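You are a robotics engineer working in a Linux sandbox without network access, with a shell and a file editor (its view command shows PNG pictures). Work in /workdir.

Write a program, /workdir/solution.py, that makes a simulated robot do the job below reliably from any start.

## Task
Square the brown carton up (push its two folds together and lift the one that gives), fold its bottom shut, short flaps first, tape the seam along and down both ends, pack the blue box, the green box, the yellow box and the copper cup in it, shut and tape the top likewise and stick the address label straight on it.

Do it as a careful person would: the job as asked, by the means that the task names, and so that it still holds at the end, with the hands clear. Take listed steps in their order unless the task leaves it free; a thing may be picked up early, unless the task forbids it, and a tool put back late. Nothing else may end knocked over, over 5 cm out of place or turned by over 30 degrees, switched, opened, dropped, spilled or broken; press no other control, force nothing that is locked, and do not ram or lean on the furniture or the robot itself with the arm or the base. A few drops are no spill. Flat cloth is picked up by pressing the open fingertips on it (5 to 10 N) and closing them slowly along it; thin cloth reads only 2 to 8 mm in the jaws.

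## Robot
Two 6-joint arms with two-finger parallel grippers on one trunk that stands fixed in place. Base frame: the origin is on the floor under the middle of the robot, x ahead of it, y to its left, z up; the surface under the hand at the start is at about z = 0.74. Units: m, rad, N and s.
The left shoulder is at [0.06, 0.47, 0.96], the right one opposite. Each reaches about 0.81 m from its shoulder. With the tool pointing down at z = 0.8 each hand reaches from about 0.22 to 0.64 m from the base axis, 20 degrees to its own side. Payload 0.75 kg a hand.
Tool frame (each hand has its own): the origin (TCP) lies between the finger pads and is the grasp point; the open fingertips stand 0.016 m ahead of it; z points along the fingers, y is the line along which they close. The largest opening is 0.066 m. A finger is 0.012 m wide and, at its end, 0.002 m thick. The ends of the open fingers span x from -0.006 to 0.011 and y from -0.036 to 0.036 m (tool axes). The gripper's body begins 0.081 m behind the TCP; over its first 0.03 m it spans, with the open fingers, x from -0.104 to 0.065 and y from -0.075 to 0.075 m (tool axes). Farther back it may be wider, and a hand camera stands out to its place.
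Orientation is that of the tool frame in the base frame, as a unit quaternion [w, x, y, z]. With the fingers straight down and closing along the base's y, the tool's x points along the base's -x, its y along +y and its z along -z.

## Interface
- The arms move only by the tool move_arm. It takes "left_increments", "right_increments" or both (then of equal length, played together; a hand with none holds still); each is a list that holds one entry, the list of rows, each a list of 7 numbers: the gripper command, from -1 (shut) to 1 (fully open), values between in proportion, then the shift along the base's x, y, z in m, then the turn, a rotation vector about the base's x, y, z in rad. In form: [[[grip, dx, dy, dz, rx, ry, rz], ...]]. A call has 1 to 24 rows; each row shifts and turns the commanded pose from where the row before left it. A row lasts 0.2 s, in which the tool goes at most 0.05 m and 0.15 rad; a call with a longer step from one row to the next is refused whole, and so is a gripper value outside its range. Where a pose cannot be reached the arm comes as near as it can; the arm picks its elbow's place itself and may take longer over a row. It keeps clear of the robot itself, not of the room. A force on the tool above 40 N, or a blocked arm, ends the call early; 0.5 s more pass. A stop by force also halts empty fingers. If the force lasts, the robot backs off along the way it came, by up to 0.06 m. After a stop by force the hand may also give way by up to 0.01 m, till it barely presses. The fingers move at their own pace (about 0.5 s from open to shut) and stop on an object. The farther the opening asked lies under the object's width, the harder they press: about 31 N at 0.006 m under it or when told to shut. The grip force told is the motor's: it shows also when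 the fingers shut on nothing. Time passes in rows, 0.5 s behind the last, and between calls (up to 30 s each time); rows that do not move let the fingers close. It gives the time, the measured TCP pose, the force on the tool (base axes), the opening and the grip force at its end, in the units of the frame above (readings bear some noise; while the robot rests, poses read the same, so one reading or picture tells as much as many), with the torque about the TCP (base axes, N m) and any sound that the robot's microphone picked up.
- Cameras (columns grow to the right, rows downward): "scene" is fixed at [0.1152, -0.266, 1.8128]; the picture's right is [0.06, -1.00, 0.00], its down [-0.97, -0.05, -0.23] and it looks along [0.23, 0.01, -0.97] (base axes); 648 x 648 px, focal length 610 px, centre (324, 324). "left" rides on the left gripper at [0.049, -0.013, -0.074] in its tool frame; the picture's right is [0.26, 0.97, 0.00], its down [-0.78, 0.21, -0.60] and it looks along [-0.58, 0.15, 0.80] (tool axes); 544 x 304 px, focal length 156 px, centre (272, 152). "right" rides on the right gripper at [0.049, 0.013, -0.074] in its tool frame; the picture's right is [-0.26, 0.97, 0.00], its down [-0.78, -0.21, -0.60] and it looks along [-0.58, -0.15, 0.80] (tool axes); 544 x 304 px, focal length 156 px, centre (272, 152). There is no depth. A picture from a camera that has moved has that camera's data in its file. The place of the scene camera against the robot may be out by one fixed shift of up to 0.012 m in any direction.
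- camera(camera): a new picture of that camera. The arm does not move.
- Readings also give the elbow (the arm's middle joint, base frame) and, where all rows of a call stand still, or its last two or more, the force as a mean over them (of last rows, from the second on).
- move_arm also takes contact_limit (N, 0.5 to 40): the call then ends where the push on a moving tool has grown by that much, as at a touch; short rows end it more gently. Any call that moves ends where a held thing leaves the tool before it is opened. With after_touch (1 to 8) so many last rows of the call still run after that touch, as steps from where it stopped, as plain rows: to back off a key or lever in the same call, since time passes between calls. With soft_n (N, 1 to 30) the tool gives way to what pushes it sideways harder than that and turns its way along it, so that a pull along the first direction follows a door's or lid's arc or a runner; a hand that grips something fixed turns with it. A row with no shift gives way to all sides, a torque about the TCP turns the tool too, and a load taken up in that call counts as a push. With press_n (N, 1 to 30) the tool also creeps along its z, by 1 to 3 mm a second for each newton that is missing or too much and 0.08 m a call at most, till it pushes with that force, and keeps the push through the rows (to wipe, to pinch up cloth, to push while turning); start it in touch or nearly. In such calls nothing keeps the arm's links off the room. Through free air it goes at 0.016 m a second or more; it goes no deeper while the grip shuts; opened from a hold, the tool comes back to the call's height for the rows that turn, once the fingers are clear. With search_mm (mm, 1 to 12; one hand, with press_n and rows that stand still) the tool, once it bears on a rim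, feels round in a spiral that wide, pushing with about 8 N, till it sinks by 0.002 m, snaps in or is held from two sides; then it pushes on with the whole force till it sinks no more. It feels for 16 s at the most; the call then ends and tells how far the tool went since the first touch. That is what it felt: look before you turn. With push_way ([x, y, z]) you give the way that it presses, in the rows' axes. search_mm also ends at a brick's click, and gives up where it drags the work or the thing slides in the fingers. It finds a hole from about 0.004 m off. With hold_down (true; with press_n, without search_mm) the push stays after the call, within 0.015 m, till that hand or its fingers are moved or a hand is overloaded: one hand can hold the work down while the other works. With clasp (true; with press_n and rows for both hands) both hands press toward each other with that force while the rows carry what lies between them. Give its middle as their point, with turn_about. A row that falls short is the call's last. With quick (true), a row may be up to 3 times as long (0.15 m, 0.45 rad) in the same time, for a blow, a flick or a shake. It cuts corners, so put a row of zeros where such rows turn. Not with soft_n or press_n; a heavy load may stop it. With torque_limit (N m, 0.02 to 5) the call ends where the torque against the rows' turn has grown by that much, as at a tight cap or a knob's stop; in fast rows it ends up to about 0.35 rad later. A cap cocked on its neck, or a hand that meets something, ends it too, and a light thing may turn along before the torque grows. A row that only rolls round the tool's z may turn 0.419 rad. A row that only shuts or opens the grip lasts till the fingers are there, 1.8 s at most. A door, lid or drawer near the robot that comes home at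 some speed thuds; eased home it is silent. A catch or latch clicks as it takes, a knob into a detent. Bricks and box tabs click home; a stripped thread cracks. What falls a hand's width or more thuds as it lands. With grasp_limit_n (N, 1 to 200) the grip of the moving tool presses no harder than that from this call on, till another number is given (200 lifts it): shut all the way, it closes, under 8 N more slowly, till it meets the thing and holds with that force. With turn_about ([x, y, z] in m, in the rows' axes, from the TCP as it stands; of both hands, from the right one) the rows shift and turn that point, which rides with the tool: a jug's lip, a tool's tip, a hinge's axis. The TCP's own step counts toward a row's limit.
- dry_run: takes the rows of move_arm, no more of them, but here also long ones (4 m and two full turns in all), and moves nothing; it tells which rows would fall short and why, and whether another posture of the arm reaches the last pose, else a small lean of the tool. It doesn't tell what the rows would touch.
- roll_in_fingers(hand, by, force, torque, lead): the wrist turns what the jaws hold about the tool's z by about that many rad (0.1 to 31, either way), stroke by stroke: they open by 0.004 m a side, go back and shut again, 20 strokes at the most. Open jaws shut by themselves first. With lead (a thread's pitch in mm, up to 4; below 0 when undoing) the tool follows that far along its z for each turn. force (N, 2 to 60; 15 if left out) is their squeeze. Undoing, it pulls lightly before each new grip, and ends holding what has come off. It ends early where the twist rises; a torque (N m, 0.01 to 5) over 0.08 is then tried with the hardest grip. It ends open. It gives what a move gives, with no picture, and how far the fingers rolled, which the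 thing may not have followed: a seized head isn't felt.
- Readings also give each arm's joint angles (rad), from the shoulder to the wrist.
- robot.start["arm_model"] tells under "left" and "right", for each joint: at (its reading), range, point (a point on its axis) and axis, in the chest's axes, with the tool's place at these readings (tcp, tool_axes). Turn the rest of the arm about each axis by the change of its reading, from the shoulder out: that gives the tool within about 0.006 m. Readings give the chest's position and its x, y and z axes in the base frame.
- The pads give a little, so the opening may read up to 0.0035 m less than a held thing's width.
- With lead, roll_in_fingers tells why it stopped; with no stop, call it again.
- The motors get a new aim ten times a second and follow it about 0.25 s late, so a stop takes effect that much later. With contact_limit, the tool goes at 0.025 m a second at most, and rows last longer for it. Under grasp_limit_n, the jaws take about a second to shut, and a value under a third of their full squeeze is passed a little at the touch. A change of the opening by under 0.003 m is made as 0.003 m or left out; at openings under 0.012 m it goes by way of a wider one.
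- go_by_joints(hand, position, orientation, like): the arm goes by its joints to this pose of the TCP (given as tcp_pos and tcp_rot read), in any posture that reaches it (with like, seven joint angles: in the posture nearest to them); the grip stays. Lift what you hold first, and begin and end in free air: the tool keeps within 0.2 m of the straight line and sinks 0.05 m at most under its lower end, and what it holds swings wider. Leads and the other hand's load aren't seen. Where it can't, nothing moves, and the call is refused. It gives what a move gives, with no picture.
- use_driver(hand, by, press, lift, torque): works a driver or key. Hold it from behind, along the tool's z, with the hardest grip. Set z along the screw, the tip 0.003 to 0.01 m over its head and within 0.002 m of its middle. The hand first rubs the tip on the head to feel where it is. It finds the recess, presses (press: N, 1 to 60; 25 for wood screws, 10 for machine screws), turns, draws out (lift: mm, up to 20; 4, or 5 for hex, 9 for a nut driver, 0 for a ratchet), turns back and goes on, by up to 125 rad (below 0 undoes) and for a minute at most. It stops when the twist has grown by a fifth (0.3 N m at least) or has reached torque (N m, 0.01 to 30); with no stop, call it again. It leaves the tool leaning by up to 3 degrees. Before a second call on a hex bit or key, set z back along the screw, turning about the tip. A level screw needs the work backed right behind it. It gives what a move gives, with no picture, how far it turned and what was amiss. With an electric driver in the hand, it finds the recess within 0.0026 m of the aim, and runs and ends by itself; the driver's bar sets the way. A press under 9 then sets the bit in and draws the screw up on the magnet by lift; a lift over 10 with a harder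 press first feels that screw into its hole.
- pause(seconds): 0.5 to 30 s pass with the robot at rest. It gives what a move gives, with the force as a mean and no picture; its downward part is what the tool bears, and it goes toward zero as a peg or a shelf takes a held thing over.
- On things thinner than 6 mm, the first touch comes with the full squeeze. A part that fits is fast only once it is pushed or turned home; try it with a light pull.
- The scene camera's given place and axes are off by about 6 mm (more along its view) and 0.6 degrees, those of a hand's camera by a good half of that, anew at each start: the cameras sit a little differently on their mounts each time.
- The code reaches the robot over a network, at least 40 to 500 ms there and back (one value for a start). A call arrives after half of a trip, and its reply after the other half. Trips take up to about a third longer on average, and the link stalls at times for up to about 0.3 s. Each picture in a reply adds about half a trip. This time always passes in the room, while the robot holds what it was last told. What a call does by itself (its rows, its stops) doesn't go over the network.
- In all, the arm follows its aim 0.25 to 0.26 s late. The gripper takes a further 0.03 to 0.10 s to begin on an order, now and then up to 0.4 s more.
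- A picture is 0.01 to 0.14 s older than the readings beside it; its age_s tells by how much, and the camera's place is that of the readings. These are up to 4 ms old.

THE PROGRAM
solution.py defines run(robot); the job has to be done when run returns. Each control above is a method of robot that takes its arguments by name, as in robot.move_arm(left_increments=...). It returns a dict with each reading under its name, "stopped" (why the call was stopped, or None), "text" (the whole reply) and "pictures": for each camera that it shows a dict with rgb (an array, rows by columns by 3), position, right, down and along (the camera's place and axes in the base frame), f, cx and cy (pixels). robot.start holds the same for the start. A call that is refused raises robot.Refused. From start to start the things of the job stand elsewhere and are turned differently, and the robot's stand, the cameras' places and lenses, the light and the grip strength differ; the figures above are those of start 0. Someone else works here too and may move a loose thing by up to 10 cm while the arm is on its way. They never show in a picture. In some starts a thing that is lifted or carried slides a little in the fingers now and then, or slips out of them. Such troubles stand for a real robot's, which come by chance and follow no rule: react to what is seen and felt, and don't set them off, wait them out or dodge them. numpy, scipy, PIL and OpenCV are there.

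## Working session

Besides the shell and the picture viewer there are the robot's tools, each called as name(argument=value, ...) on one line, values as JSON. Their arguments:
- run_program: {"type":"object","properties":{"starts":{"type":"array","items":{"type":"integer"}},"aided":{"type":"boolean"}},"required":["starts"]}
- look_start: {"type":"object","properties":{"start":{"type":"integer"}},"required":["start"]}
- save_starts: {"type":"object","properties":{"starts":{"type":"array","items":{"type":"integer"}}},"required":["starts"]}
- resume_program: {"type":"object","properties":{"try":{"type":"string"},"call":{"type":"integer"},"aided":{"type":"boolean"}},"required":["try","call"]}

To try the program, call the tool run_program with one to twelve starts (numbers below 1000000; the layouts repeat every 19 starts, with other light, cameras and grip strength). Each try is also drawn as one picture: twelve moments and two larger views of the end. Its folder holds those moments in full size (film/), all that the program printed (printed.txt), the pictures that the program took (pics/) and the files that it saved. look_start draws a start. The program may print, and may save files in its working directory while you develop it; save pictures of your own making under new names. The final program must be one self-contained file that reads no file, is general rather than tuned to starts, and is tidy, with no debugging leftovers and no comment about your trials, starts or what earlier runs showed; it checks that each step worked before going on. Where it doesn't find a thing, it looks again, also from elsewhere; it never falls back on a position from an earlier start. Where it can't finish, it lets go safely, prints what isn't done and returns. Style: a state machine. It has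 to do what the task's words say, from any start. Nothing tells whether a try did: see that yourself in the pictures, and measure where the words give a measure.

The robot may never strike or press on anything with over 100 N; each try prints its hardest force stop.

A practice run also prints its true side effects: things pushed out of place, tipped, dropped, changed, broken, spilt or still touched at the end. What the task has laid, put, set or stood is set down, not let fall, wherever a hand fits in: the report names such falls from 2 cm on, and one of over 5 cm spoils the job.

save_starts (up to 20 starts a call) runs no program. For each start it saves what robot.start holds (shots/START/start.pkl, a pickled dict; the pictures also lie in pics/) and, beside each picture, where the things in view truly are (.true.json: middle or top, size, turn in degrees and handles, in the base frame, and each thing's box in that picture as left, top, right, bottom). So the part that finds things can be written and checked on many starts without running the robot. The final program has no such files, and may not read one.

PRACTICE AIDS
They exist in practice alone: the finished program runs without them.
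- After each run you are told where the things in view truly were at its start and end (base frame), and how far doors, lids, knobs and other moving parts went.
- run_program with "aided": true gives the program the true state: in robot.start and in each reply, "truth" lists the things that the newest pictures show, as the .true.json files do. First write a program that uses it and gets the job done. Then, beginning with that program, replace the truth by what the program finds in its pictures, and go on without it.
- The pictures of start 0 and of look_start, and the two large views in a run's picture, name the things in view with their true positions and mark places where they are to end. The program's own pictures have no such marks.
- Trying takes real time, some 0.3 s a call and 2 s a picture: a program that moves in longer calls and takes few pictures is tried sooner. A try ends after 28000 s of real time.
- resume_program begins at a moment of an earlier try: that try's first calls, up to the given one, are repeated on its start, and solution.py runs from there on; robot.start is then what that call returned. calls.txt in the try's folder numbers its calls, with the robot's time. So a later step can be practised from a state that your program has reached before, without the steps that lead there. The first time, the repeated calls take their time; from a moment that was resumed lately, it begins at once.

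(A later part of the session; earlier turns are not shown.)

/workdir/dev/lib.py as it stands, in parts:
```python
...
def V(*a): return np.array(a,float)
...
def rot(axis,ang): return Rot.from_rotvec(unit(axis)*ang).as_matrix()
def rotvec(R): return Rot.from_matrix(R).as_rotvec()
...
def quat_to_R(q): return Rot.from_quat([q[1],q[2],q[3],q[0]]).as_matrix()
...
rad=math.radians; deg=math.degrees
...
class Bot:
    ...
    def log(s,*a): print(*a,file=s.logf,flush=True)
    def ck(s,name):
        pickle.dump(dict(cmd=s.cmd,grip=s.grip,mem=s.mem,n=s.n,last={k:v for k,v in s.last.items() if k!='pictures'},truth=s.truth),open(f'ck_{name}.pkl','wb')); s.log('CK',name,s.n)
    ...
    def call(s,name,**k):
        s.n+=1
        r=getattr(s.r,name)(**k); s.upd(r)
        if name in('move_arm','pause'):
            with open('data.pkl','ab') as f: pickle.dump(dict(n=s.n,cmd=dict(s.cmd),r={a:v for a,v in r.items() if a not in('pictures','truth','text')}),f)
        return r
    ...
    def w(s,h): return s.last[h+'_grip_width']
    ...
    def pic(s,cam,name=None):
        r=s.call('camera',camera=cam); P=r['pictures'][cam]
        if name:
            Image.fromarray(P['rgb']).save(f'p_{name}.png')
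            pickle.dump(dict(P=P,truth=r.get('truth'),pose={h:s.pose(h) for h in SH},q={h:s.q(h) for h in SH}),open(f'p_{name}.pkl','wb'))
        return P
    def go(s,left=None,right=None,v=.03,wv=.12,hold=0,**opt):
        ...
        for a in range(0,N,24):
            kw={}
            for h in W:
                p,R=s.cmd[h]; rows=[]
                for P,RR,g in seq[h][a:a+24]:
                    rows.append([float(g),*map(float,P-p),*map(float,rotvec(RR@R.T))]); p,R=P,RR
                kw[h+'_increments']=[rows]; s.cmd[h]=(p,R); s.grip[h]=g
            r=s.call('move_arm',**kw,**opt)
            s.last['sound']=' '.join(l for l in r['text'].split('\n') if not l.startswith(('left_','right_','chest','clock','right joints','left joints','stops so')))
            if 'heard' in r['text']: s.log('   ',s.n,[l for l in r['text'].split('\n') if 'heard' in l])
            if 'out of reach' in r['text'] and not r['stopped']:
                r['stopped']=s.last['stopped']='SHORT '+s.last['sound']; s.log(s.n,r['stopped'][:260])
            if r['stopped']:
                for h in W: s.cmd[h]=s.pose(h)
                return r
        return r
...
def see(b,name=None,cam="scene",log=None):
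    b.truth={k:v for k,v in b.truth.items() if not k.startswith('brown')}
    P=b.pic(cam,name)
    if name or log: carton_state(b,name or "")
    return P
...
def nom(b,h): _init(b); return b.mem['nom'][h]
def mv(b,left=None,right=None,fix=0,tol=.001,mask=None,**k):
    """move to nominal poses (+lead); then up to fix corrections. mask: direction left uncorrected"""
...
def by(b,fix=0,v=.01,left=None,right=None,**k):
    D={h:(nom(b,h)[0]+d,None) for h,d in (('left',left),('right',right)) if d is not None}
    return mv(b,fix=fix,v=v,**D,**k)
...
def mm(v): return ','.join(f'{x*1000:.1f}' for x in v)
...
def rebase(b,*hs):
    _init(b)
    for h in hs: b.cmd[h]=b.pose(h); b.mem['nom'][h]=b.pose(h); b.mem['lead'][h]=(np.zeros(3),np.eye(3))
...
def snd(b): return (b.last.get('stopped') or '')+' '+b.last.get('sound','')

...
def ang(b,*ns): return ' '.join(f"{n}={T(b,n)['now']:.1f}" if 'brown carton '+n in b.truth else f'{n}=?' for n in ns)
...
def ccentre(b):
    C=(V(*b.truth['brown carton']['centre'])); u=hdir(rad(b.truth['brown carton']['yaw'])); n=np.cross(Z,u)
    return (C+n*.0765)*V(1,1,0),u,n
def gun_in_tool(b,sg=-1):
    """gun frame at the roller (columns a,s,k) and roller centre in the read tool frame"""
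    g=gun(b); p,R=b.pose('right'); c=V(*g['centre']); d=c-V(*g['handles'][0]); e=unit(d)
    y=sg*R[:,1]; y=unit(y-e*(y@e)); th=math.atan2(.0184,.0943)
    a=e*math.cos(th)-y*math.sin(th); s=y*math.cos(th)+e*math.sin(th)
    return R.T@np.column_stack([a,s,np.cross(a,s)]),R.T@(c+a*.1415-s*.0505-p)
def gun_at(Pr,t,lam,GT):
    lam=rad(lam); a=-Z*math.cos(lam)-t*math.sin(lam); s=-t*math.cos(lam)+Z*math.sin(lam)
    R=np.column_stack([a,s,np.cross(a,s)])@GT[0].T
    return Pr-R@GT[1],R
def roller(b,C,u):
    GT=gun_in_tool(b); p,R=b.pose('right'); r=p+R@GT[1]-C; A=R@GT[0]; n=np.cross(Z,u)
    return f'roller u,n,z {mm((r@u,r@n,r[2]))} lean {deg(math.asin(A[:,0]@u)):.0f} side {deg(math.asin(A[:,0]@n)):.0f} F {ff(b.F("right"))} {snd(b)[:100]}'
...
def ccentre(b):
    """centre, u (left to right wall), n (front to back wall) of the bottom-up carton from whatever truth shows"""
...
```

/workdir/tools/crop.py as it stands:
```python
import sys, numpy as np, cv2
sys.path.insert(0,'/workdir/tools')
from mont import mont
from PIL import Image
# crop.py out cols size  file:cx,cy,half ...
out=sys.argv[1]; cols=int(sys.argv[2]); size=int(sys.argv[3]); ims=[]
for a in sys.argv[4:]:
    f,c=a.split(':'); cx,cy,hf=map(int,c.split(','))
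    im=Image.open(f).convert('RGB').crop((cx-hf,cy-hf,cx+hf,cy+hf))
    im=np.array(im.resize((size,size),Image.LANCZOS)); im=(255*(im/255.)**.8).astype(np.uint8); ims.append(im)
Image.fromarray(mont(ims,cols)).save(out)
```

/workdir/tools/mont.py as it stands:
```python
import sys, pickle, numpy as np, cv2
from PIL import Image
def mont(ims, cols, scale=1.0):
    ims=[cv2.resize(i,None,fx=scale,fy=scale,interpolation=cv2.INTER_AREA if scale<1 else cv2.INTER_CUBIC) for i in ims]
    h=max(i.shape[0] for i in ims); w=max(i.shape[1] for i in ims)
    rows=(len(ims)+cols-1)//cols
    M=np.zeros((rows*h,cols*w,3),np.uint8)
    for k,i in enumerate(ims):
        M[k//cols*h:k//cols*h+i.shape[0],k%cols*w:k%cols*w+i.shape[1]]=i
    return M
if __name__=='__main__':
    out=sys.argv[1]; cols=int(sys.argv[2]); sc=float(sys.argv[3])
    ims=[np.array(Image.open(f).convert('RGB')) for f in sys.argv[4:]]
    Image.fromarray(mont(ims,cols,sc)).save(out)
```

resume_program(try="044_start6", call=315, aided=true)

```text
start 6: the program ran to its end; ended at 424 s after 33 calls; force stops 0; side effects: spares carton back bottom is still touched; spares tape gun is still touched; spares carton front bottom is still touched; picture: runs/053_start6/film.png
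truly, at the start (base frame, m): brown carton middle [0.404, -0.076, 0.742], turned -85.0 degrees; blue box middle [0.508, 0.161, 0.756], turned -2.0 degrees; brown carton inside top [0.359, -0.08, 0.818], turned -85.0 degrees; green box middle [0.279, 0.096, 0.754], turned -139.0 degrees; yellow box middle [0.394, 0.172, 0.752], turned 152.0 degrees; copper cup middle [0.222, 0.193, 0.761], turned -90.0 degrees; address label middle [0.4, 0.306, 0.815], turned -93.0 degrees; brown carton left bottom flap middle [0.316, -0.048, 0.748], turned to 0.0 degrees (shut 90.0, open 0.0); brown carton front bottom flap middle [0.315, -0.084, 0.742], turned to 0.0 degrees (shut 90.0, open 0.0); brown carton left wall middle [0.401, -0.041, 0.748], turned to 2.0 degrees (shut 90.0, open 0.0); label feeder middle [0.426, 0.305, 0.777], turned -93.0 degrees; brown carton back bottom flap middle [0.328, -0.233, 0.751], turned to 0.0 degrees (shut 90.0, open 0.0); brown carton back wall middle [0.416, -0.225, 0.751], turned to 178.0 degrees (shut 90.0, open 0.0); brown carton left top flap middle [0.486, -0.034, 0.748], turned to 0.0 degrees (shut 90.0, open 0.0); brown carton front top flap middle [0.492, -0.069, 0.742], turned to 0.0 degrees (shut 90.0, open 0.0); brown carton back top flap middle [0.505, -0.218, 0.751], turned to 0.0 degrees (shut 90.0, open 0.0)
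truly, at the end (base frame, m): brown carton middle [0.296, -0.269, 0.864], turned -52.0 degrees; blue box middle [0.508, 0.161, 0.756], turned -2.0 degrees; brown carton inside top [0.356, -0.222, 0.91], turned -52.0 degrees; green box middle [0.279, 0.096, 0.754], turned -139.0 degrees; yellow box middle [0.394, 0.172, 0.752], turned 152.0 degrees; copper cup middle [0.222, 0.193, 0.761], turned -90.0 degrees; address label middle [0.4, 0.306, 0.815], turned -93.0 degrees; brown carton left bottom flap middle [0.31, -0.163, 0.912], turned to 90.0 degrees (shut 90.0, open 0.0); brown carton left wall middle [0.287, -0.133, 0.865], turned to 90.7 degrees (shut 90.0, open 0.0); brown carton back bottom flap middle [0.385, -0.196, 0.916], turned to 90.3 degrees (shut 90.0, open 0.0); brown carton front bottom flap middle [0.325, -0.246, 0.919], turned to 84.2 degrees (shut 90.0, open 0.0); brown carton back wall middle [0.415, -0.173, 0.866], turned to 89.3 degrees (shut 90.0, open 0.0); red tape gun middle [0.538, -0.423, 0.974], turned 112.0 degrees; brown carton right bottom flap middle [0.4, -0.279, 0.912], turned to 90.0 degrees (shut 90.0, open 0.0); brown carton left top flap middle [0.287, -0.132, 0.78], turned to -0.0 degrees (shut 90.0, open 0.0); brown carton right wall middle [0.425, -0.309, 0.865], turned to 90.7 degrees (shut 90.0, open 0.0)
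truly, parts that move: brown carton left bottom flap turns from 90 (shut) to 0 (open) degrees: 0 at the start, 0 to 90 on the way, 90 at the end; brown carton front bottom flap turns from 90 (shut) to 0 (open) degrees: 0 at the start, 0 to 84.2 on the way, 84.2 at the end; brown carton left wall turns from 90 (shut) to 0 (open) degrees: 2 at the start, 2 to 90.7 on the way, 90.7 at the end; brown carton back bottom flap turns from 90 (shut) to 0 (open) degrees: 0 at the start, 0 to 90.3 on the way, 90.3 at the end; brown carton back wall turns from 90 (shut) to 0 (open) degrees: 178 at the start, 89.3 to 178 on the way, 89.3 at the end; brown carton left top flap turns from 90 (shut) to 0 (open) degrees: 0 at the start, 0 to 0 on the way, -0 at the end; brown carton front top flap turns from 90 (shut) to 0 (open) degrees: 0 at the start, 0 to 0 on the way, 0 at the end; brown carton back top flap turns from 90 (shut) to 0 (open) degrees: 0 at the start, 0 to 0 on the way, 0 at the end
```

```bash
cd /workdir; cd $(ls -d runs/*|tail -1); cat log.txt | grep -v ' c\['| grep -v 'kw='
```

```text
323 a  134.7,1.6,881.8 lean -35 side 0 F 3,-0,1   M -0.03 w 21.6 C 360.5,-219.9
CK a 323
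326 w0.12  123.7,-1.5,867.3 lean -35 side -1 F 1,-1,-9   M -0.63 w 21.6 C 360.5,-220.9
329 w0.11  123.2,-0.6,861.3 lean -33 side -0 F 3,-2,-10   M -0.89 w 21.9 C 360.5,-220.9
332 w0.1  123.5,4.1,856.7 lean -29 side 1 F 2,-2,-9   M -0.95 w 22.5 C 360.5,-220.9
335 w0.09  123.8,3.5,856.1 lean -28 side 1 F 3,-4,-10   M -1.43 w 22.8 C 360.5,-220.9
338 w0.08  123.5,4.3,854.6 lean -26 side 1 F 7,-7,-10   M -1.93 w 23.1 C 358.5,-220.9
341 w0.07  123.9,4.0,856.9 lean -25 side 1 F 5,-8,-10   M -2.26 w 23.7 C 356.5,-220.9
344 w0.06  124.4,6.3,855.5 lean -22 side 1 F 6,-7,-9   M -2.53 w 25.2 C 357.3,-221.9
CK b 344
    345 ['heard: rip']
347 off  158.0,37.1,875.9 lean -29 side 7 F -14,4,-9  heard: rip M -0.38 w 22.5 C 356.3,-221.9
```

```bash
cd /workdir; cd $(ls -d runs/*|tail -1); ls pics | grep right.png | tr '\n' ' '; f=($(ls pics/*right.png)); n=${#f[@]}; python3 ../../tools/crop.py ../../view/a.png 3 400 ${f[$((n-9))]}:272,130,130 ${f[$((n-2))]}:272,130,130 ${f[$((n-1))]}:272,130,130; python3 - <<'E'
import pickle,sys
sys.path.insert(0,'/workdir/dev')
from lib import *
f=open('data.pkl','rb')
try:
  while 1:
    d=pickle.load(f); r=d['r']
    if d['n']>335: print(d['n'],V(*r['right_joint angles']),r['right_moment'],r['right_gripper_force'],rotvec(quat_to_R(r['right_tcp_rot'])@d['cmd']['right'][1].T))
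except EOFError: pass
E
```

```text
368_right.png 374_right.png 377_right.png 380_right.png 383_right.png 386_right.png 389_right.png 392_right.png 395_right.png 398_right.png 336 [-0.201  0.347  0.     1.286  0.799  1.55  -0.747] [-1.24, -1.54, -0.14] 32.5 [-0.0312 -0.0046  0.012 ]
339 [-0.192  0.318  0.     1.309  0.794  1.538 -0.744] [-1.5, -1.74, -0.26] 33.0 [-0.0401 -0.0133  0.0112]
342 [-0.18   0.291  0.     1.335  0.791  1.524 -0.745] [-1.69, -1.94, -0.33] 33.1 [-0.0467 -0.0251  0.014 ]
345 [-0.258  0.504  0.     0.997  0.819  1.695 -0.661] [-0.3, -0.24, -0.19] 33.4 [-0.0129  0.0204  0.0009]
```

View /workdir/view/a.png

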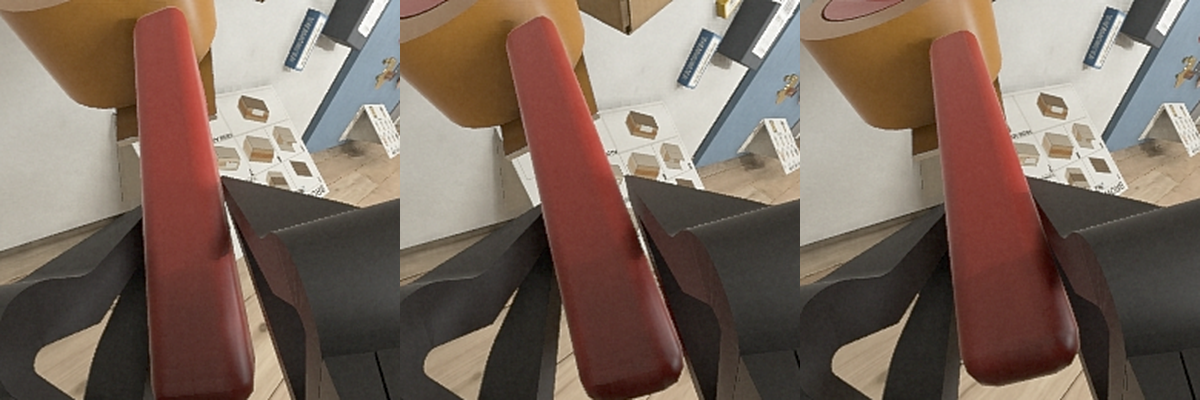

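```bash
cd /workdir
cat > solution.py <<'E'
import sys; sys.path.insert(0,'/workdir/dev')
from lib import *
def run(robot):
    b=Bot(robot,ck='/workdir/runs/053_start6/ck_a.pkl')
    see(b); b.pic('right'); C,u,n=ccentre(b); t=-u; GT=gun_in_tool(b)
    P=lambda uu,z,lam,nn=0:gun_at(C+u*uu+n*nn+Z*z,t,lam,GT)
    def L(tag,pic=False):
        see(b,tag if pic else None); b.pic('right'); C2,u2,_=ccentre(b); b.log(b.n,tag,roller(b,C2,u2)[12:],'M %.2f'%(V(*b.last['right_moment'])@n),'w',mm([b.w('right')]),'C',mm(C2[:2]))
    for i,uu in enumerate((.14,.13,.124,.118,.11,.10)):
        mv(b,right=[P(.15,.885,-35),P(.15,.865,-35),P(uu,.87,-35)],v=.008); L(f'w{uu}')
        mv(b,right=P(uu,.91,-35),v=.004); L(f' up')
        if 'rip' in snd(b): break
    b.ck('b')
E
```

```text
(no output)
```

resume_program(try="053_start6", call=323, aided=true)

```text
start 6: the program ran to its end; ended at 444 s after 38 calls; force stops 0; side effects: spares carton back bottom is still touched; spares tape gun is still touched; spares carton front bottom is still touched; picture: runs/054_start6/film.png
truly, at the start (base frame, m): brown carton middle [0.404, -0.076, 0.742], turned -85.0 degrees; blue box middle [0.508, 0.161, 0.756], turned -2.0 degrees; brown carton inside top [0.359, -0.08, 0.818], turned -85.0 degrees; green box middle [0.279, 0.096, 0.754], turned -139.0 degrees; yellow box middle [0.394, 0.172, 0.752], turned 152.0 degrees; copper cup middle [0.222, 0.193, 0.761], turned -90.0 degrees; address label middle [0.4, 0.306, 0.815], turned -93.0 degrees; brown carton left bottom flap middle [0.316, -0.048, 0.748], turned to 0.0 degrees (shut 90.0, open 0.0); brown carton front bottom flap middle [0.315, -0.084, 0.742], turned to 0.0 degrees (shut 90.0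, open 0.0); brown carton left wall middle [0.401, -0.041, 0.748], turned to 2.0 degrees (shut 90.0, open 0.0); label feeder middle [0.426, 0.305, 0.777], turned -93.0 degrees; brown carton back bottom flap middle [0.328, -0.233, 0.751], turned to 0.0 degrees (shut 90.0, open 0.0); brown carton back wall middle [0.416, -0.225, 0.751], turned to 178.0 degrees (shut 90.0, open 0.0); brown carton left top flap middle [0.486, -0.034, 0.748], turned to 0.0 degrees (shut 90.0, open 0.0); brown carton front top flap middle [0.492, -0.069, 0.742], turned to 0.0 degrees (shut 90.0, open 0.0); brown carton back top flap middle [0.505, -0.218, 0.751], turned to 0.0 degrees (shut 90.0, open 0.0)
truly, at the end (base frame, m): brown carton middle [0.3, -0.269, 0.864], turned -50.0 degrees; blue box middle [0.508, 0.161, 0.756], turned -2.0 degrees; brown carton inside top [0.359, -0.22, 0.91], turned -50.0 degrees; green box middle [0.279, 0.096, 0.754], turned -139.0 degrees; yellow box middle [0.394, 0.172, 0.752], turned 152.0 degrees; copper cup middle [0.222, 0.193, 0.761], turned -90.0 degrees; address label middle [0.4, 0.306, 0.815], turned -93.0 degrees; brown carton left bottom flap middle [0.312, -0.163, 0.912], turned to 90.0 degrees (shut 90.0, open 0.0); brown carton left wall middle [0.288, -0.134, 0.865], turned to 90.2 degrees (shut 90.0, open 0.0); brown carton back bottom flap middle [0.389, -0.195, 0.916], turned to 90.3 degrees (shut 90.0, open 0.0); brown carton front bottom flap middle [0.329, -0.245, 0.919], turned to 84.1 degrees (shut 90.0, open 0.0); brown carton back wall middle [0.418, -0.171, 0.866], turned to 89.8 degrees (shut 90.0, open 0.0); red tape gun middle [0.514, -0.403, 0.971], turned 125.0 degrees; brown carton right bottom flap middle [0.406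, -0.277, 0.912], turned to 90.0 degrees (shut 90.0, open 0.0); brown carton left top flap middle [0.289, -0.133, 0.78], turned to -0.0 degrees (shut 90.0, open 0.0); brown carton right wall middle [0.431, -0.306, 0.865], turned to 90.2 degrees (shut 90.0, open 0.0)
truly, parts that move: brown carton left bottom flap turns from 90 (shut) to 0 (open) degrees: 0 at the start, 0 to 90 on the way, 90 at the end; brown carton front bottom flap turns from 90 (shut) to 0 (open) degrees: 0 at the start, 0 to 84.2 on the way, 84.1 at the end; brown carton left wall turns from 90 (shut) to 0 (open) degrees: 2 at the start, 2 to 90.4 on the way, 90.2 at the end; brown carton back bottom flap turns from 90 (shut) to 0 (open) degrees: 0 at the start, 0 to 90.3 on the way, 90.3 at the end; brown carton back wall turns from 90 (shut) to 0 (open) degrees: 178 at the start, 89.6 to 178 on the way, 89.8 at the end; brown carton left top flap turns from 90 (shut) to 0 (open) degrees: 0 at the start, 0 to 0 on the way, -0 at the end; brown carton front top flap turns from 90 (shut) to 0 (open) degrees: 0 at the start, 0 to 0 on the way, 0 at the end; brown carton back top flap turns from 90 (shut) to 0 (open) degrees: 0 at the start, 0 to 0 on the way, 0 at the end
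```

```bash
cd /workdir; cd $(ls -d runs/*|tail -1); cat log.txt | grep -v ' c\['| grep -v 'kw='
```

```text
328 w0.14  140.1,-1.5,863.5 lean -37 side -1 F 12,-4,-1   M -0.09 w 21.6 C 360.5,-220.9
331  up  138.2,1.5,903.9 lean -37 side -0 F -6,1,-10   M -0.48 w 21.6 C 360.5,-220.9
334 w0.13  127.3,-1.6,858.7 lean -38 side -1 F 15,-5,-1   M 0.02 w 21.6 C 360.5,-220.9
337  up  128.5,0.2,899.7 lean -38 side -1 F -2,1,-9   M -0.45 w 21.6 C 360.5,-220.9
340 w0.124  124.5,-4.6,857.2 lean -37 side -1 F 16,-4,-3   M -0.16 w 21.6 C 359.6,-219.8
343  up  125.2,-3.3,895.2 lean -37 side -1 F -1,1,-9   M -0.48 w 21.6 C 359.6,-219.8
346 w0.118  124.6,-5.5,855.3 lean -36 side -0 F 16,-6,-2   M -0.35 w 21.9 C 359.6,-219.8
349  up  124.9,-1.5,892.5 lean -35 side 0 F -2,0,-9   M -0.65 w 21.6 C 359.6,-219.8
352 w0.11  124.9,-1.6,848.7 lean -33 side 0 F 16,-6,-2   M -0.49 w 21.9 C 359.6,-219.8
355  up  125.8,-1.0,880.3 lean -33 side 0 F 4,-2,-9   M -0.90 w 21.9 C 359.6,-219.8
358 w0.1  125.6,3.1,839.6 lean -30 side 2 F 16,-8,-3   M -0.63 w 22.5 C 359.6,-219.8
361  up  126.6,8.0,872.9 lean -29 side 2 F 3,-2,-10   M -0.94 w 22.5 C 358.6,-219.8
CK b 361
```

```bash
cd /workdir
cat > solution.py <<'E'
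import sys; sys.path.insert(0,'/workdir/dev')
from lib import *
def run(robot):
    b=Bot(robot,ck='/workdir/runs/053_start6/ck_a.pkl')
    see(b); b.pic('right'); C,u,n=ccentre(b); t=-u; GT=gun_in_tool(b)
    P=lambda uu,z,lam,nn=0:gun_at(C+u*uu+n*nn+Z*z,t,lam,GT)
    def L(tag,pic=False):
        see(b,tag if pic else None); b.pic('right'); C2,u2,_=ccentre(b); b.log(b.n,tag,roller(b,C2,u2)[12:].replace('heard','')[:60],'M %.2f'%(V(*b.last['right_moment'])@n),'w',mm([b.w('right')]))
    def M(uu,z,lam,nn,tag='',**k):
        mv(b,right=P(uu,z,lam,nn),v=.004,wv=.05,**k); L(f'{tag} {uu} {z} {lam}')
    mv(b,right=[P(.15,.96,-20),P(.09,.96,-8)]); M(.09,.942,-8,0,fix=2); b.ck('a')
    M(.09,.925,-8,0); M(.07,.925,-8,0); M(.07,.95,-8,0); M(.04,.95,-8,0); M(.04,.925,-8,0); M(.02,.925,-8,0,'end1')
    M(.02,.935,-25,0); M(.02,.935,-35,0); M(.02,.935,-45,0); M(.03,.96,-20,0)
    M(.04,.95,-8,-.05,'lane2',fix=1); M(.04,.925,-8,-.05); M(.09,.925,-8,-.05); M(.09,.96,-8,-.05)
    M(.09,.96,-8,.05,'lane3'); M(.09,.942,-8,.05,fix=1); M(.09,.929,-8,.05); M(.05,.929,-8,.05); M(.05,.96,-8,.05)
    mv(b,right=P(.2,.97,-8,-.05)); see(b,'s'); b.ck('b')
E
```

```text
(no output)
```

resume_program(try="053_start6", call=323, aided=true)

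```text
start 6: the program ran to its end; ended at 476 s after 71 calls; force stops 0; side effects: spares carton back bottom is still touched; spares tape gun is still touched; spares carton front bottom is still touched; picture: runs/055_start6/film.png
truly, at the start (base frame, m): brown carton middle [0.404, -0.076, 0.742], turned -85.0 degrees; blue box middle [0.508, 0.161, 0.756], turned -2.0 degrees; brown carton inside top [0.359, -0.08, 0.818], turned -85.0 degrees; green box middle [0.279, 0.096, 0.754], turned -139.0 degrees; yellow box middle [0.394, 0.172, 0.752], turned 152.0 degrees; copper cup middle [0.222, 0.193, 0.761], turned -90.0 degrees; address label middle [0.4, 0.306, 0.815], turned -93.0 degrees; brown carton left bottom flap middle [0.316, -0.048, 0.748], turned to 0.0 degrees (shut 90.0, open 0.0); brown carton front bottom flap middle [0.315, -0.084, 0.742], turned to 0.0 degrees (shut 90.0, open 0.0); brown carton left wall middle [0.401, -0.041, 0.748], turned to 2.0 degrees (shut 90.0, open 0.0); label feeder middle [0.426, 0.305, 0.777], turned -93.0 degrees; brown carton back bottom flap middle [0.328, -0.233, 0.751], turned to 0.0 degrees (shut 90.0, open 0.0); brown carton back wall middle [0.416, -0.225, 0.751], turned to 178.0 degrees (shut 90.0, open 0.0); brown carton left top flap middle [0.486, -0.034, 0.748], turned to 0.0 degrees (shut 90.0, open 0.0); brown carton front top flap middle [0.492, -0.069, 0.742], turned to 0.0 degrees (shut 90.0, open 0.0); brown carton back top flap middle [0.505, -0.218, 0.751], turned to 0.0 degrees (shut 90.0, open 0.0)
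truly, at the end (base frame, m): brown carton middle [0.3, -0.269, 0.864], turned -50.0 degrees; blue box middle [0.508, 0.161, 0.756], turned -2.0 degrees; brown carton inside top [0.359, -0.221, 0.91], turned -50.0 degrees; green box middle [0.279, 0.096, 0.754], turned -139.0 degrees; yellow box middle [0.394, 0.172, 0.752], turned 152.0 degrees; copper cup middle [0.222, 0.193, 0.761], turned -90.0 degrees; address label middle [0.4, 0.306, 0.815], turned -93.0 degrees; brown carton left bottom flap middle [0.312, -0.164, 0.912], turned to 90.0 degrees (shut 90.0, open 0.0); brown carton left wall middle [0.288, -0.134, 0.865], turned to 90.1 degrees (shut 90.0, open 0.0); brown carton back bottom flap middle [0.388, -0.196, 0.916], turned to 90.3 degrees (shut 90.0, open 0.0); brown carton front bottom flap middle [0.329, -0.246, 0.92], turned to 83.6 degrees (shut 90.0, open 0.0); brown carton back wall middle [0.418, -0.171, 0.866], turned to 89.9 degrees (shut 90.0, open 0.0); red tape gun middle [0.488, -0.461, 1.12], turned 117.0 degrees; brown carton right bottom flap middle [0.406, -0.277, 0.912], turned to 90.0 degrees (shut 90.0, open 0.0); brown carton left top flap middle [0.288, -0.134, 0.78], turned to -0.0 degrees (shut 90.0, open 0.0); brown carton right wall middle [0.431, -0.306, 0.865], turned to 90.1 degrees (shut 90.0, open 0.0)
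truly, parts that move: brown carton left bottom flap turns from 90 (shut) to 0 (open) degrees: 0 at the start, 0 to 90 on the way, 90 at the end; brown carton front bottom flap turns from 90 (shut) to 0 (open) degrees: 0 at the start, 0 to 84.5 on the way, 83.6 at the end; brown carton left wall turns from 90 (shut) to 0 (open) degrees: 2 at the start, 2 to 90.3 on the way, 90.1 at the end; brown carton back bottom flap turns from 90 (shut) to 0 (open) degrees: 0 at the start, 0 to 90.3 on the way, 90.3 at the end; brown carton back wall turns from 90 (shut) to 0 (open) degrees: 178 at the start, 89.7 to 178 on the way, 89.9 at the end; brown carton left top flap turns from 90 (shut) to 0 (open) degrees: 0 at the start, 0 to 0 on the way, -0 at the end; brown carton front top flap turns from 90 (shut) to 0 (open) degrees: 0 at the start, 0 to 0 on the way, 0 at the end; brown carton back top flap turns from 90 (shut) to 0 (open) degrees: 0 at the start, 0 to 0 on the way, 0 at the end
```

```bash
cd /workdir; cd $(ls -d runs/*|tail -1); cat log.txt | grep -v ' c\['| grep -v 'kw='; python3 ../../tools/crop.py ../../view/a.png 1 560 p_s.png:490,250,100
```

```text
331  0.09 0.942 -8  88.2,3.1,947.1 lean -8 side 1 F 12,0,4   M 0.15 w 21.6
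CK a 331
334  0.09 0.925 -8  87.8,3.0,936.6 lean -8 side 1 F 10,-0,7   M 0.24 w 21.6
337  0.07 0.925 -8  66.0,4.8,937.2 lean -8 side 2 F 9,1,7   M 0.30 w 21.6
340  0.07 0.95 -8  67.1,6.0,964.4 lean -7 side 2 F -8,-2,-13   M -0.01 w 21.6
343  0.04 0.95 -8  38.4,2.3,957.1 lean -8 side 1 F 10,2,5   M 0.14 w 21.6
346  0.04 0.925 -8  38.6,3.4,936.6 lean -8 side 1 F 8,1,6   M 0.21 w 21.6
349 end1 0.02 0.925 -8  18.0,3.2,936.6 lean -8 side 1 F 8,1,6   M 0.23 w 21.6
352  0.02 0.935 -25  17.9,-4.2,946.1 lean -24 side 1 F -8,1,-8   M -0.31 w 21.6
355  0.02 0.935 -35  21.0,-7.5,940.6 lean -34 side 1 F -9,1,-11   M -0.43 w 21.6
358  0.02 0.935 -45  20.3,-7.8,939.5 lean -44 side 1 F -11,2,-7   M -0.40 w 21.6
362  0.03 0.96 -20  30.9,-0.9,959.1 lean -20 side 0 F 1,-1,-9   M 0.02 w 21.6
366 lane2 0.04 0.95 -8  39.9,-47.3,957.1 lean -8 side 1 F 8,1,4   M 0.17 w 21.6
369  0.04 0.925 -8  38.9,-48.0,933.6 lean -8 side 1 F 7,0,4   M 0.21 w 21.6
372  0.09 0.925 -8  88.4,-51.2,934.2 lean -7 side 2 F -7,2,-11   M -0.14 w 21.6
375  0.09 0.96 -8  87.1,-47.6,970.8 lean -8 side 2 F -7,-1,-13   M -0.05 w 21.6
379 lane3 0.09 0.96 -8  90.0,51.8,968.2 lean -7 side 2 F -11,-3,-14   M -0.01 w 21.6
383  0.09 0.942 -8  89.5,51.2,950.1 lean -8 side 1 F -5,-2,-11   M -0.06 w 21.6
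386  0.09 0.929 -8  91.0,50.4,936.9 lean -8 side -0 F 11,2,3   M 0.09 w 21.6
389  0.05 0.929 -8  51.8,55.3,933.5 lean -8 side 0 F 13,3,3   M 0.15 w 21.6
392  0.05 0.96 -8  48.9,56.0,976.8 lean -8 side 2 F -10,-2,-13   M 0.02 w 21.6
CK b 394
```

View /workdir/view/a.png

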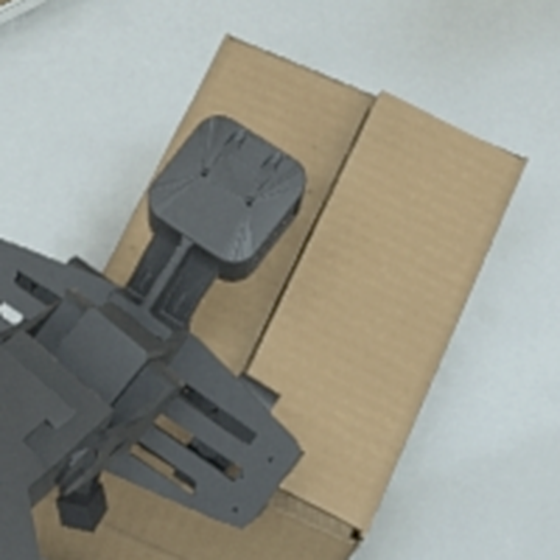

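```bash
cd /workdir
cat > solution.py <<'E'
import sys; sys.path.insert(0,'/workdir/dev')
from lib import *
def run(robot):
    b=Bot(robot,ck='/workdir/runs/055_start6/ck_a.pkl')
    see(b); b.pic('right'); C,u,n=ccentre(b); t=-u; GT=gun_in_tool(b)
    P=lambda uu,z,lam,nn=0:gun_at(C+u*uu+n*nn+Z*z,t,lam,GT)
    def L(tag,pic=False):
        see(b,tag if pic else None); b.pic('right'); C2,u2,_=ccentre(b); b.log(b.n,tag,roller(b,C2,u2)[12:].replace('heard','')[:160],'M %.2f'%(V(*b.last['right_moment'])@n),'w',mm([b.w('right')]),ang(b,'front bottom flap')[-5:])
    def M(uu,z,lam,nn,tag='',**k):
        mv(b,right=P(uu,z,lam,nn),v=.004,wv=.05,**k); L(f'{tag} {uu} {z} {lam}')
    def press(d,way,f,n0=6,v=.003):
        k=max(1,round(np.linalg.norm(d)/v)); rows=[[-1,0,0,0,0,0,0]]*n0+[[-1,*map(float,d/k),0,0,0]]*k
        r=b.call('move_arm',right_increments=[rows],press_n=f,push_way=list(map(float,way)))
        b.last['sound']=' '.join(l for l in r['text'].split('\n') if not l.startswith(('left_','right_','chest','clock','right joints','left joints','stops so')))
        b.log('   t',b.last['clock'],b.last['sound'][:300]); b.last['sound']=''; rebase(b,'right'); L(f'press{f}')
    M(.09,.93,-8,0); press(-u*.02,-Z,5); M(.07,.95,-8,0,fix=1); M(.04,.942,-8,0,fix=1); press(-u*.02,-Z,5)
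    M(.02,.935,-25,0,fix=1); M(.02,.935,-45,0,fix=1); M(.02,.935,-55,0,fix=1); M(.03,.96,-20,0)
    M(.04,.94,-8,-.05,'lane2',fix=2); press(u*.05,-Z,5); M(.09,.96,-8,-.05)
    M(.09,.96,-8,.05,'lane3'); M(.09,.938,-8,.05,fix=2); press(-u*.04,-Z,2); M(.05,.96,-8,.05)
    mv(b,right=P(.2,.97,-8,-.05)); see(b,'s'); b.ck('b')
E
```

```text
(no output)
```

resume_program(try="055_start6", call=331, aided=true)

```text
start 6: the program ran to its end; ended at 488 s after 63 calls; force stops 0; side effects: spares carton back bottom is still touched; spares tape gun is still touched; spares carton front bottom is still touched; picture: runs/056_start6/film.png
truly, at the start (base frame, m): brown carton middle [0.404, -0.076, 0.742], turned -85.0 degrees; blue box middle [0.508, 0.161, 0.756], turned -2.0 degrees; brown carton inside top [0.359, -0.08, 0.818], turned -85.0 degrees; green box middle [0.279, 0.096, 0.754], turned -139.0 degrees; yellow box middle [0.394, 0.172, 0.752], turned 152.0 degrees; copper cup middle [0.222, 0.193, 0.761], turned -90.0 degrees; address label middle [0.4, 0.306, 0.815], turned -93.0 degrees; brown carton left bottom flap middle [0.316, -0.048, 0.748], turned to 0.0 degrees (shut 90.0, open 0.0); brown carton front bottom flap middle [0.315, -0.084, 0.742], turned to 0.0 degrees (shut 90.0, open 0.0); brown carton left wall middle [0.401, -0.041, 0.748], turned to 2.0 degrees (shut 90.0, open 0.0); label feeder middle [0.426, 0.305, 0.777], turned -93.0 degrees; brown carton back bottom flap middle [0.328, -0.233, 0.751], turned to 0.0 degrees (shut 90.0, open 0.0); brown carton back wall middle [0.416, -0.225, 0.751], turned to 178.0 degrees (shut 90.0, open 0.0); brown carton left top flap middle [0.486, -0.034, 0.748],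 turned to 0.0 degrees (shut 90.0, open 0.0); brown carton front top flap middle [0.492, -0.069, 0.742], turned to 0.0 degrees (shut 90.0, open 0.0); brown carton back top flap middle [0.505, -0.218, 0.751], turned to 0.0 degrees (shut 90.0, open 0.0)
truly, at the end (base frame, m): brown carton middle [0.295, -0.272, 0.863], turned -50.0 degrees; blue box middle [0.508, 0.161, 0.756], turned -2.0 degrees; brown carton inside top [0.353, -0.223, 0.908], turned -50.0 degrees; green box middle [0.279, 0.096, 0.754], turned -139.0 degrees; yellow box middle [0.394, 0.172, 0.752], turned 152.0 degrees; copper cup middle [0.222, 0.193, 0.761], turned -90.0 degrees; address label middle [0.4, 0.306, 0.815], turned -93.0 degrees; brown carton left bottom flap middle [0.306, -0.166, 0.909], turned to 91.8 degrees (shut 90.0, open 0.0); brown carton left wall middle [0.282, -0.136, 0.864], turned to 90.4 degrees (shut 90.0, open 0.0); brown carton back bottom flap middle [0.382, -0.198, 0.915], turned to 90.4 degrees (shut 90.0, open 0.0); brown carton front bottom flap middle [0.323, -0.248, 0.918], turned to 83.6 degrees (shut 90.0, open 0.0); brown carton back wall middle [0.412, -0.173, 0.865], turned to 89.6 degrees (shut 90.0, open 0.0); red tape gun middle [0.491, -0.458, 1.115], turned 106.0 degrees; brown carton right bottom flap middle [0.4, -0.28, 0.91], turned to 91.4 degrees (shut 90.0, open 0.0); brown carton left top flap middle [0.283, -0.135, 0.779], turned to 0.1 degrees (shut 90.0, open 0.0); brown carton right wall middle [0.425, -0.308, 0.864], turned to 90.4 degrees (shut 90.0, open 0.0)
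truly, parts that move: brown carton left bottom flap turns from 90 (shut) to 0 (open) degrees: 0 at the start, 0 to 95.8 on the way, 91.8 at the end; brown carton front bottom flap turns from 90 (shut) to 0 (open) degrees: 0 at the start, 0 to 90.5 on the way, 83.6 at the end; brown carton left wall turns from 90 (shut) to 0 (open) degrees: 2 at the start, 2 to 90.5 on the way, 90.4 at the end; brown carton back bottom flap turns from 90 (shut) to 0 (open) degrees: 0 at the start, 0 to 90.6 on the way, 90.4 at the end; brown carton back wall turns from 90 (shut) to 0 (open) degrees: 178 at the start, 89.5 to 178 on the way, 89.6 at the end; brown carton left top flap turns from 90 (shut) to 0 (open) degrees: 0 at the start, 0 to 0.1 on the way, 0.1 at the end; brown carton front top flap turns from 90 (shut) to 0 (open) degrees: 0 at the start, 0 to 0 on the way, 0 at the end; brown carton back top flap turns from 90 (shut) to 0 (open) degrees: 0 at the start, 0 to 0 on the way, 0 at the end
```

```bash
cd /workdir; cd $(ls -d runs/*|tail -1); cat log.txt | grep -v ' c\['| grep -v 'kw='; python3 ../../tools/crop.py ../../view/a.png 1 560 p_s.png:490,250,100
```

```text
336  0.09 0.93 -8  84.2,2.3,937.1 lean -9 side 1 F 11,2,6   M 0.26 w 21.6 =84.2
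   t 417.4 
339 press5  67.8,1.4,931.1 lean -8 side 1 F 10,1,6   M 0.30 w 21.6 =89.0
343  0.07 0.95 -8  70.8,-0.1,948.9 lean -8 side -0 F -8,-1,-12   M -0.13 w 21.6 =84.5
347  0.04 0.942 -8  42.1,0.4,939.9 lean -8 side 0 F 10,2,4   M 0.16 w 21.6 =84.5
   t 427.0 
350 press5  20.0,2.9,930.1 lean -8 side 1 F 9,2,6   M 0.25 w 21.6 =89.6
354  0.02 0.935 -25  19.8,2.5,934.6 lean -26 side 1 F -10,1,-7   M 0.08 w 21.6 =86.4
358  0.02 0.935 -45  21.9,-1.2,934.4 lean -45 side -1 F -6,-0,0   M -0.08 w 21.6 =89.8
362  0.02 0.935 -55  24.6,3.3,957.1 lean -60 side -0 F 3,-15,18   M 0.52 w 22.5 =90.5
    363 ['heard: rip']
366  0.03 0.96 -20  18.9,7.4,935.2 lean -23 side -3 F 2,-0,-7   M 0.11 w 21.6 =84.2
    367 ['heard: rip']
371 lane2 0.04 0.94 -8  40.1,-22.5,942.0 lean -9 side 4 F 1,1,-8   M 0.02 w 21.6 =83.6
   t 464.3 
374 press5  65.3,-19.4,928.7 lean -14 side 7 F -2,2,7   M 1.13 w 22.5 =90.4
377  0.09 0.96 -8  102.2,-32.3,949.3 lean -7 side 2 F -7,-1,-12   M -0.01 w 21.6 =83.6
    378 ['heard: snap']
381 lane3 0.09 0.96 -8  102.4,67.7,947.7 lean -8 side 2 F -13,-3,-13   M -0.04 w 21.6 =83.6
386  0.09 0.938 -8  87.8,69.7,933.9 lean -9 side 2 F 11,2,1   M -0.02 w 21.6 =83.6
   t 483.0 
389 press2  45.6,73.0,930.1 lean -10 side 3 F 12,3,5   M 0.25 w 21.6 =83.6
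392  0.05 0.96 -8  46.6,71.3,972.9 lean -8 side 4 F -10,-2,-14   M -0.01 w 21.6 =83.6
CK b 394
```

View /workdir/view/a.png

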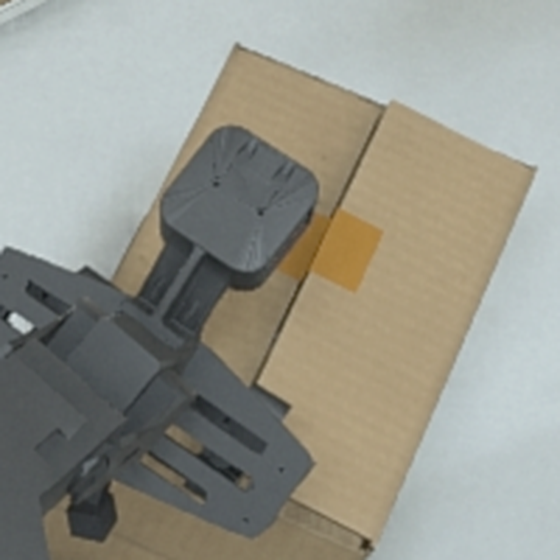

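```bash
cd /workdir
cat > solution.py <<'E'
import sys; sys.path.insert(0,'/workdir/dev')
from lib import *
def run(robot):
    b=Bot(robot,ck='/workdir/runs/053_start6/ck_a.pkl')
    see(b); b.pic('right'); C,u,n=ccentre(b); t=-u; GT=gun_in_tool(b)
    def P(uu,z,lam,dl=0):
        p,R=gun_at(C+u*uu+Z*z,t,lam,GT); return p,rot(n,rad(dl))@R
    def L(tag,pic=False):
        see(b,tag if pic else None); b.pic('right'); C2,u2,_=ccentre(b); b.log(b.n,tag,roller(b,C2,u2)[12:],'M %.2f'%(V(*b.last['right_moment'])@n),'w',mm([b.w('right')]),'C',mm(C2[:2]))
    by(b,left=-Z*.004)
    mv(b,right=[P(.14,.87,-20),P(.14,.9,-20)],v=.004,fix=2); L('free')
    for dl in (3,5,7,9,11,13):
        mv(b,right=[P(.14,.9,-20),P(.14,.86,-20),P(.124,.87,-20),P(.124,.875,-20,dl)],v=.008,wv=.05); L(f'w{dl}')
        mv(b,right=P(.124,.905,-20,dl),v=.004); L(f' up')
        if 'rip' in snd(b): break
    b.ck('b')
E
```

```text
(no output)
```

resume_program(try="053_start6", call=323, aided=true)

```text
start 6: the program ran to its end; ended at 445 s after 38 calls; force stops 0; side effects: spares carton back bottom is still touched; spares tape gun is still touched; spares carton front bottom is still touched; picture: runs/057_start6/film.png
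truly, at the start (base frame, m): brown carton middle [0.404, -0.076, 0.742], turned -85.0 degrees; blue box middle [0.508, 0.161, 0.756], turned -2.0 degrees; brown carton inside top [0.359, -0.08, 0.818], turned -85.0 degrees; green box middle [0.279, 0.096, 0.754], turned -139.0 degrees; yellow box middle [0.394, 0.172, 0.752], turned 152.0 degrees; copper cup middle [0.222, 0.193, 0.761], turned -90.0 degrees; address label middle [0.4, 0.306, 0.815], turned -93.0 degrees; brown carton left bottom flap middle [0.316, -0.048, 0.748], turned to 0.0 degrees (shut 90.0, open 0.0); brown carton front bottom flap middle [0.315, -0.084, 0.742], turned to 0.0 degrees (shut 90.0, open 0.0); brown carton left wall middle [0.401, -0.041, 0.748], turned to 2.0 degrees (shut 90.0, open 0.0); label feeder middle [0.426, 0.305, 0.777], turned -93.0 degrees; brown carton back bottom flap middle [0.328, -0.233, 0.751], turned to 0.0 degrees (shut 90.0, open 0.0); brown carton back wall middle [0.416, -0.225, 0.751], turned to 178.0 degrees (shut 90.0, open 0.0); brown carton left top flap middle [0.486, -0.034, 0.748], turned to 0.0 degrees (shut 90.0, open 0.0); brown carton front top flap middle [0.492, -0.069, 0.742], turned to 0.0 degrees (shut 90.0, open 0.0); brown carton back top flap middle [0.505, -0.218, 0.751], turned to 0.0 degrees (shut 90.0, open 0.0)
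truly, at the end (base frame, m): brown carton middle [0.298, -0.271, 0.864], turned -50.0 degrees; blue box middle [0.508, 0.161, 0.756], turned -2.0 degrees; brown carton inside top [0.357, -0.222, 0.909], turned -50.0 degrees; green box middle [0.279, 0.096, 0.754], turned -139.0 degrees; yellow box middle [0.394, 0.172, 0.752], turned 152.0 degrees; copper cup middle [0.222, 0.193, 0.761], turned -90.0 degrees; address label middle [0.4, 0.306, 0.815], turned -93.0 degrees; brown carton left bottom flap middle [0.31, -0.165, 0.911], turned to 90.0 degrees (shut 90.0, open 0.0); brown carton left wall middle [0.286, -0.135, 0.864], turned to 90.1 degrees (shut 90.0, open 0.0); brown carton back bottom flap middle [0.387, -0.197, 0.916], turned to 90.3 degrees (shut 90.0, open 0.0); brown carton front bottom flap middle [0.327, -0.247, 0.919], turned to 84.0 degrees (shut 90.0, open 0.0); brown carton back wall middle [0.417, -0.172, 0.866], turned to 89.9 degrees (shut 90.0, open 0.0); red tape gun middle [0.497, -0.387, 1.037], turned 117.0 degrees; brown carton right bottom flap middle [0.404, -0.279, 0.911], turned to 90.0 degrees (shut 90.0, open 0.0); brown carton left top flap middle [0.287, -0.134, 0.78], turned to -0.0 degrees (shut 90.0, open 0.0); brown carton right wall middle [0.429, -0.308, 0.865], turned to 90.1 degrees (shut 90.0, open 0.0)
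truly, parts that move: brown carton left bottom flap turns from 90 (shut) to 0 (open) degrees: 0 at the start, 0 to 90 on the way, 90 at the end; brown carton front bottom flap turns from 90 (shut) to 0 (open) degrees: 0 at the start, 0 to 84.2 on the way, 84 at the end; brown carton left wall turns from 90 (shut) to 0 (open) degrees: 2 at the start, 2 to 90.3 on the way, 90.1 at the end; brown carton back bottom flap turns from 90 (shut) to 0 (open) degrees: 0 at the start, 0 to 90.3 on the way, 90.3 at the end; brown carton back wall turns from 90 (shut) to 0 (open) degrees: 178 at the start, 89.7 to 178 on the way, 89.9 at the end; brown carton left top flap turns from 90 (shut) to 0 (open) degrees: 0 at the start, 0 to 0 on the way, -0 at the end; brown carton front top flap turns from 90 (shut) to 0 (open) degrees: 0 at the start, 0 to 0 on the way, 0 at the end; brown carton back top flap turns from 90 (shut) to 0 (open) degrees: 0 at the start, 0 to 0 on the way, 0 at the end
```

```bash
cd /workdir; cd $(ls -d runs/*|tail -1); cat log.txt | grep -v ' c\['| grep -v 'kw='
```

```text
331 free  141.8,3.2,902.7 lean -20 side -0 F 3,-1,-8   M -0.09 w 21.6 C 358.5,-221.9
334 w3  124.8,2.5,881.9 lean -20 side 1 F -1,-0,-9   M -0.78 w 21.6 C 358.5,-221.9
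337  up  122.4,5.0,919.0 lean -20 side 2 F -7,2,-10   M -0.43 w 21.6 C 358.5,-221.9
340 w5  125.4,-0.4,889.0 lean -20 side 2 F -5,-1,-10   M -0.93 w 21.9 C 357.6,-220.8
343  up  118.4,3.2,925.2 lean -21 side 2 F -11,1,-10   M -0.41 w 21.9 C 357.6,-220.8
346 w7  124.4,3.5,891.2 lean -20 side 3 F -10,-0,-10   M -1.08 w 22.2 C 357.6,-220.8
349  up  119.6,5.6,924.8 lean -21 side 3 F -11,0,-10   M -0.54 w 22.2 C 357.6,-220.8
352 w9  126.9,3.2,888.8 lean -19 side 3 F -9,0,-9   M -1.17 w 22.5 C 357.6,-220.8
355  up  118.0,9.3,924.1 lean -21 side 4 F -9,-0,-12   M -0.62 w 22.5 C 357.6,-221.8
    356 ['heard: rip']
358 w11  126.4,8.6,887.9 lean -20 side 4 F -8,-2,-10  heard: rip M -1.55 w 22.8 C 356.6,-221.8
    359 ['heard: rip']
361  up  119.1,12.6,923.4 lean -21 side 4 F -7,1,-8  heard: rip M -1.10 w 22.8 C 356.6,-221.8
CK b 361
```

```bash
cd /workdir
cat >> dev/lib.py <<'E'
def press(b,d,way,f,n0=4,v=.003,h='right',turn=np.zeros(3),**k):
    m=max(1,round(np.linalg.norm(d)/v)); g=b.grip[h]; rows=[[g,0,0,0,0,0,0]]*n0+[[g,*map(float,d/m),*map(float,turn/m)]]*m
    r=b.call('move_arm',**{h+'_increments':[rows]},press_n=f,push_way=list(map(float,way)),**k)
    b.last['sound']=' '.join(l for l in r['text'].split('\n') if not l.startswith(('left_','right_','chest','clock','right joints','left joints','stops so')))
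    rebase(b,h); return r
E
cat > solution.py <<'E'
import sys; sys.path.insert(0,'/workdir/dev')
from lib import *
def run(robot):
    b=Bot(robot,ck='/workdir/runs/057_start6/ck_b.pkl')
    see(b); b.pic('right'); C,u,n=ccentre(b); t=-u; GT=gun_in_tool(b)
    P=lambda uu,z,lam,nn=0:gun_at(C+u*uu+n*nn+Z*z,t,lam,GT)
    def L(tag,pic=False):
        see(b,tag if pic else None); b.pic('right'); C2,u2,_=ccentre(b); b.log(b.n,tag,roller(b,C2,u2)[12:][:160],'M %.2f'%(V(*b.last['right_moment'])@n),'w',mm([b.w('right')]),ang(b,'front bottom flap')[-5:])
    def M(uu,z,lam,nn,tag='',**k):
        mv(b,right=P(uu,z,lam,nn),v=.004,wv=.05,**k); L(f'{tag} {uu} {z} {lam}')
    p,R=nom(b,'right'); mv(b,right=(p,rot(n,rad(-11))@R),wv=.04); L('relax'); GT=gun_in_tool(b)
    M(.125,.945,-15,0); M(.088,.942,-5,0,fix=2); press(b,-u*.02,-Z,12); L('p12',1)
    M(.068,.945,-5,0,fix=1); M(.04,.942,-5,0,fix=1); press(b,-u*.02,-Z,9); L('p9',1); b.ck('a')
    M(.02,.95,-25,0,fix=1); M(.03,.97,-45,0); M(.03,1.0,-45,0); M(.05,.96,-5,-.03,'lane2')
    M(.05,.94,-5,-.03,fix=2); press(b,u*.04,-Z,12); L('back'); M(.09,.97,-5,-.03)
    mv(b,right=P(.2,.97,-8,-.05)); see(b,'s'); b.ck('b')
E
```

```text
(no output)
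```

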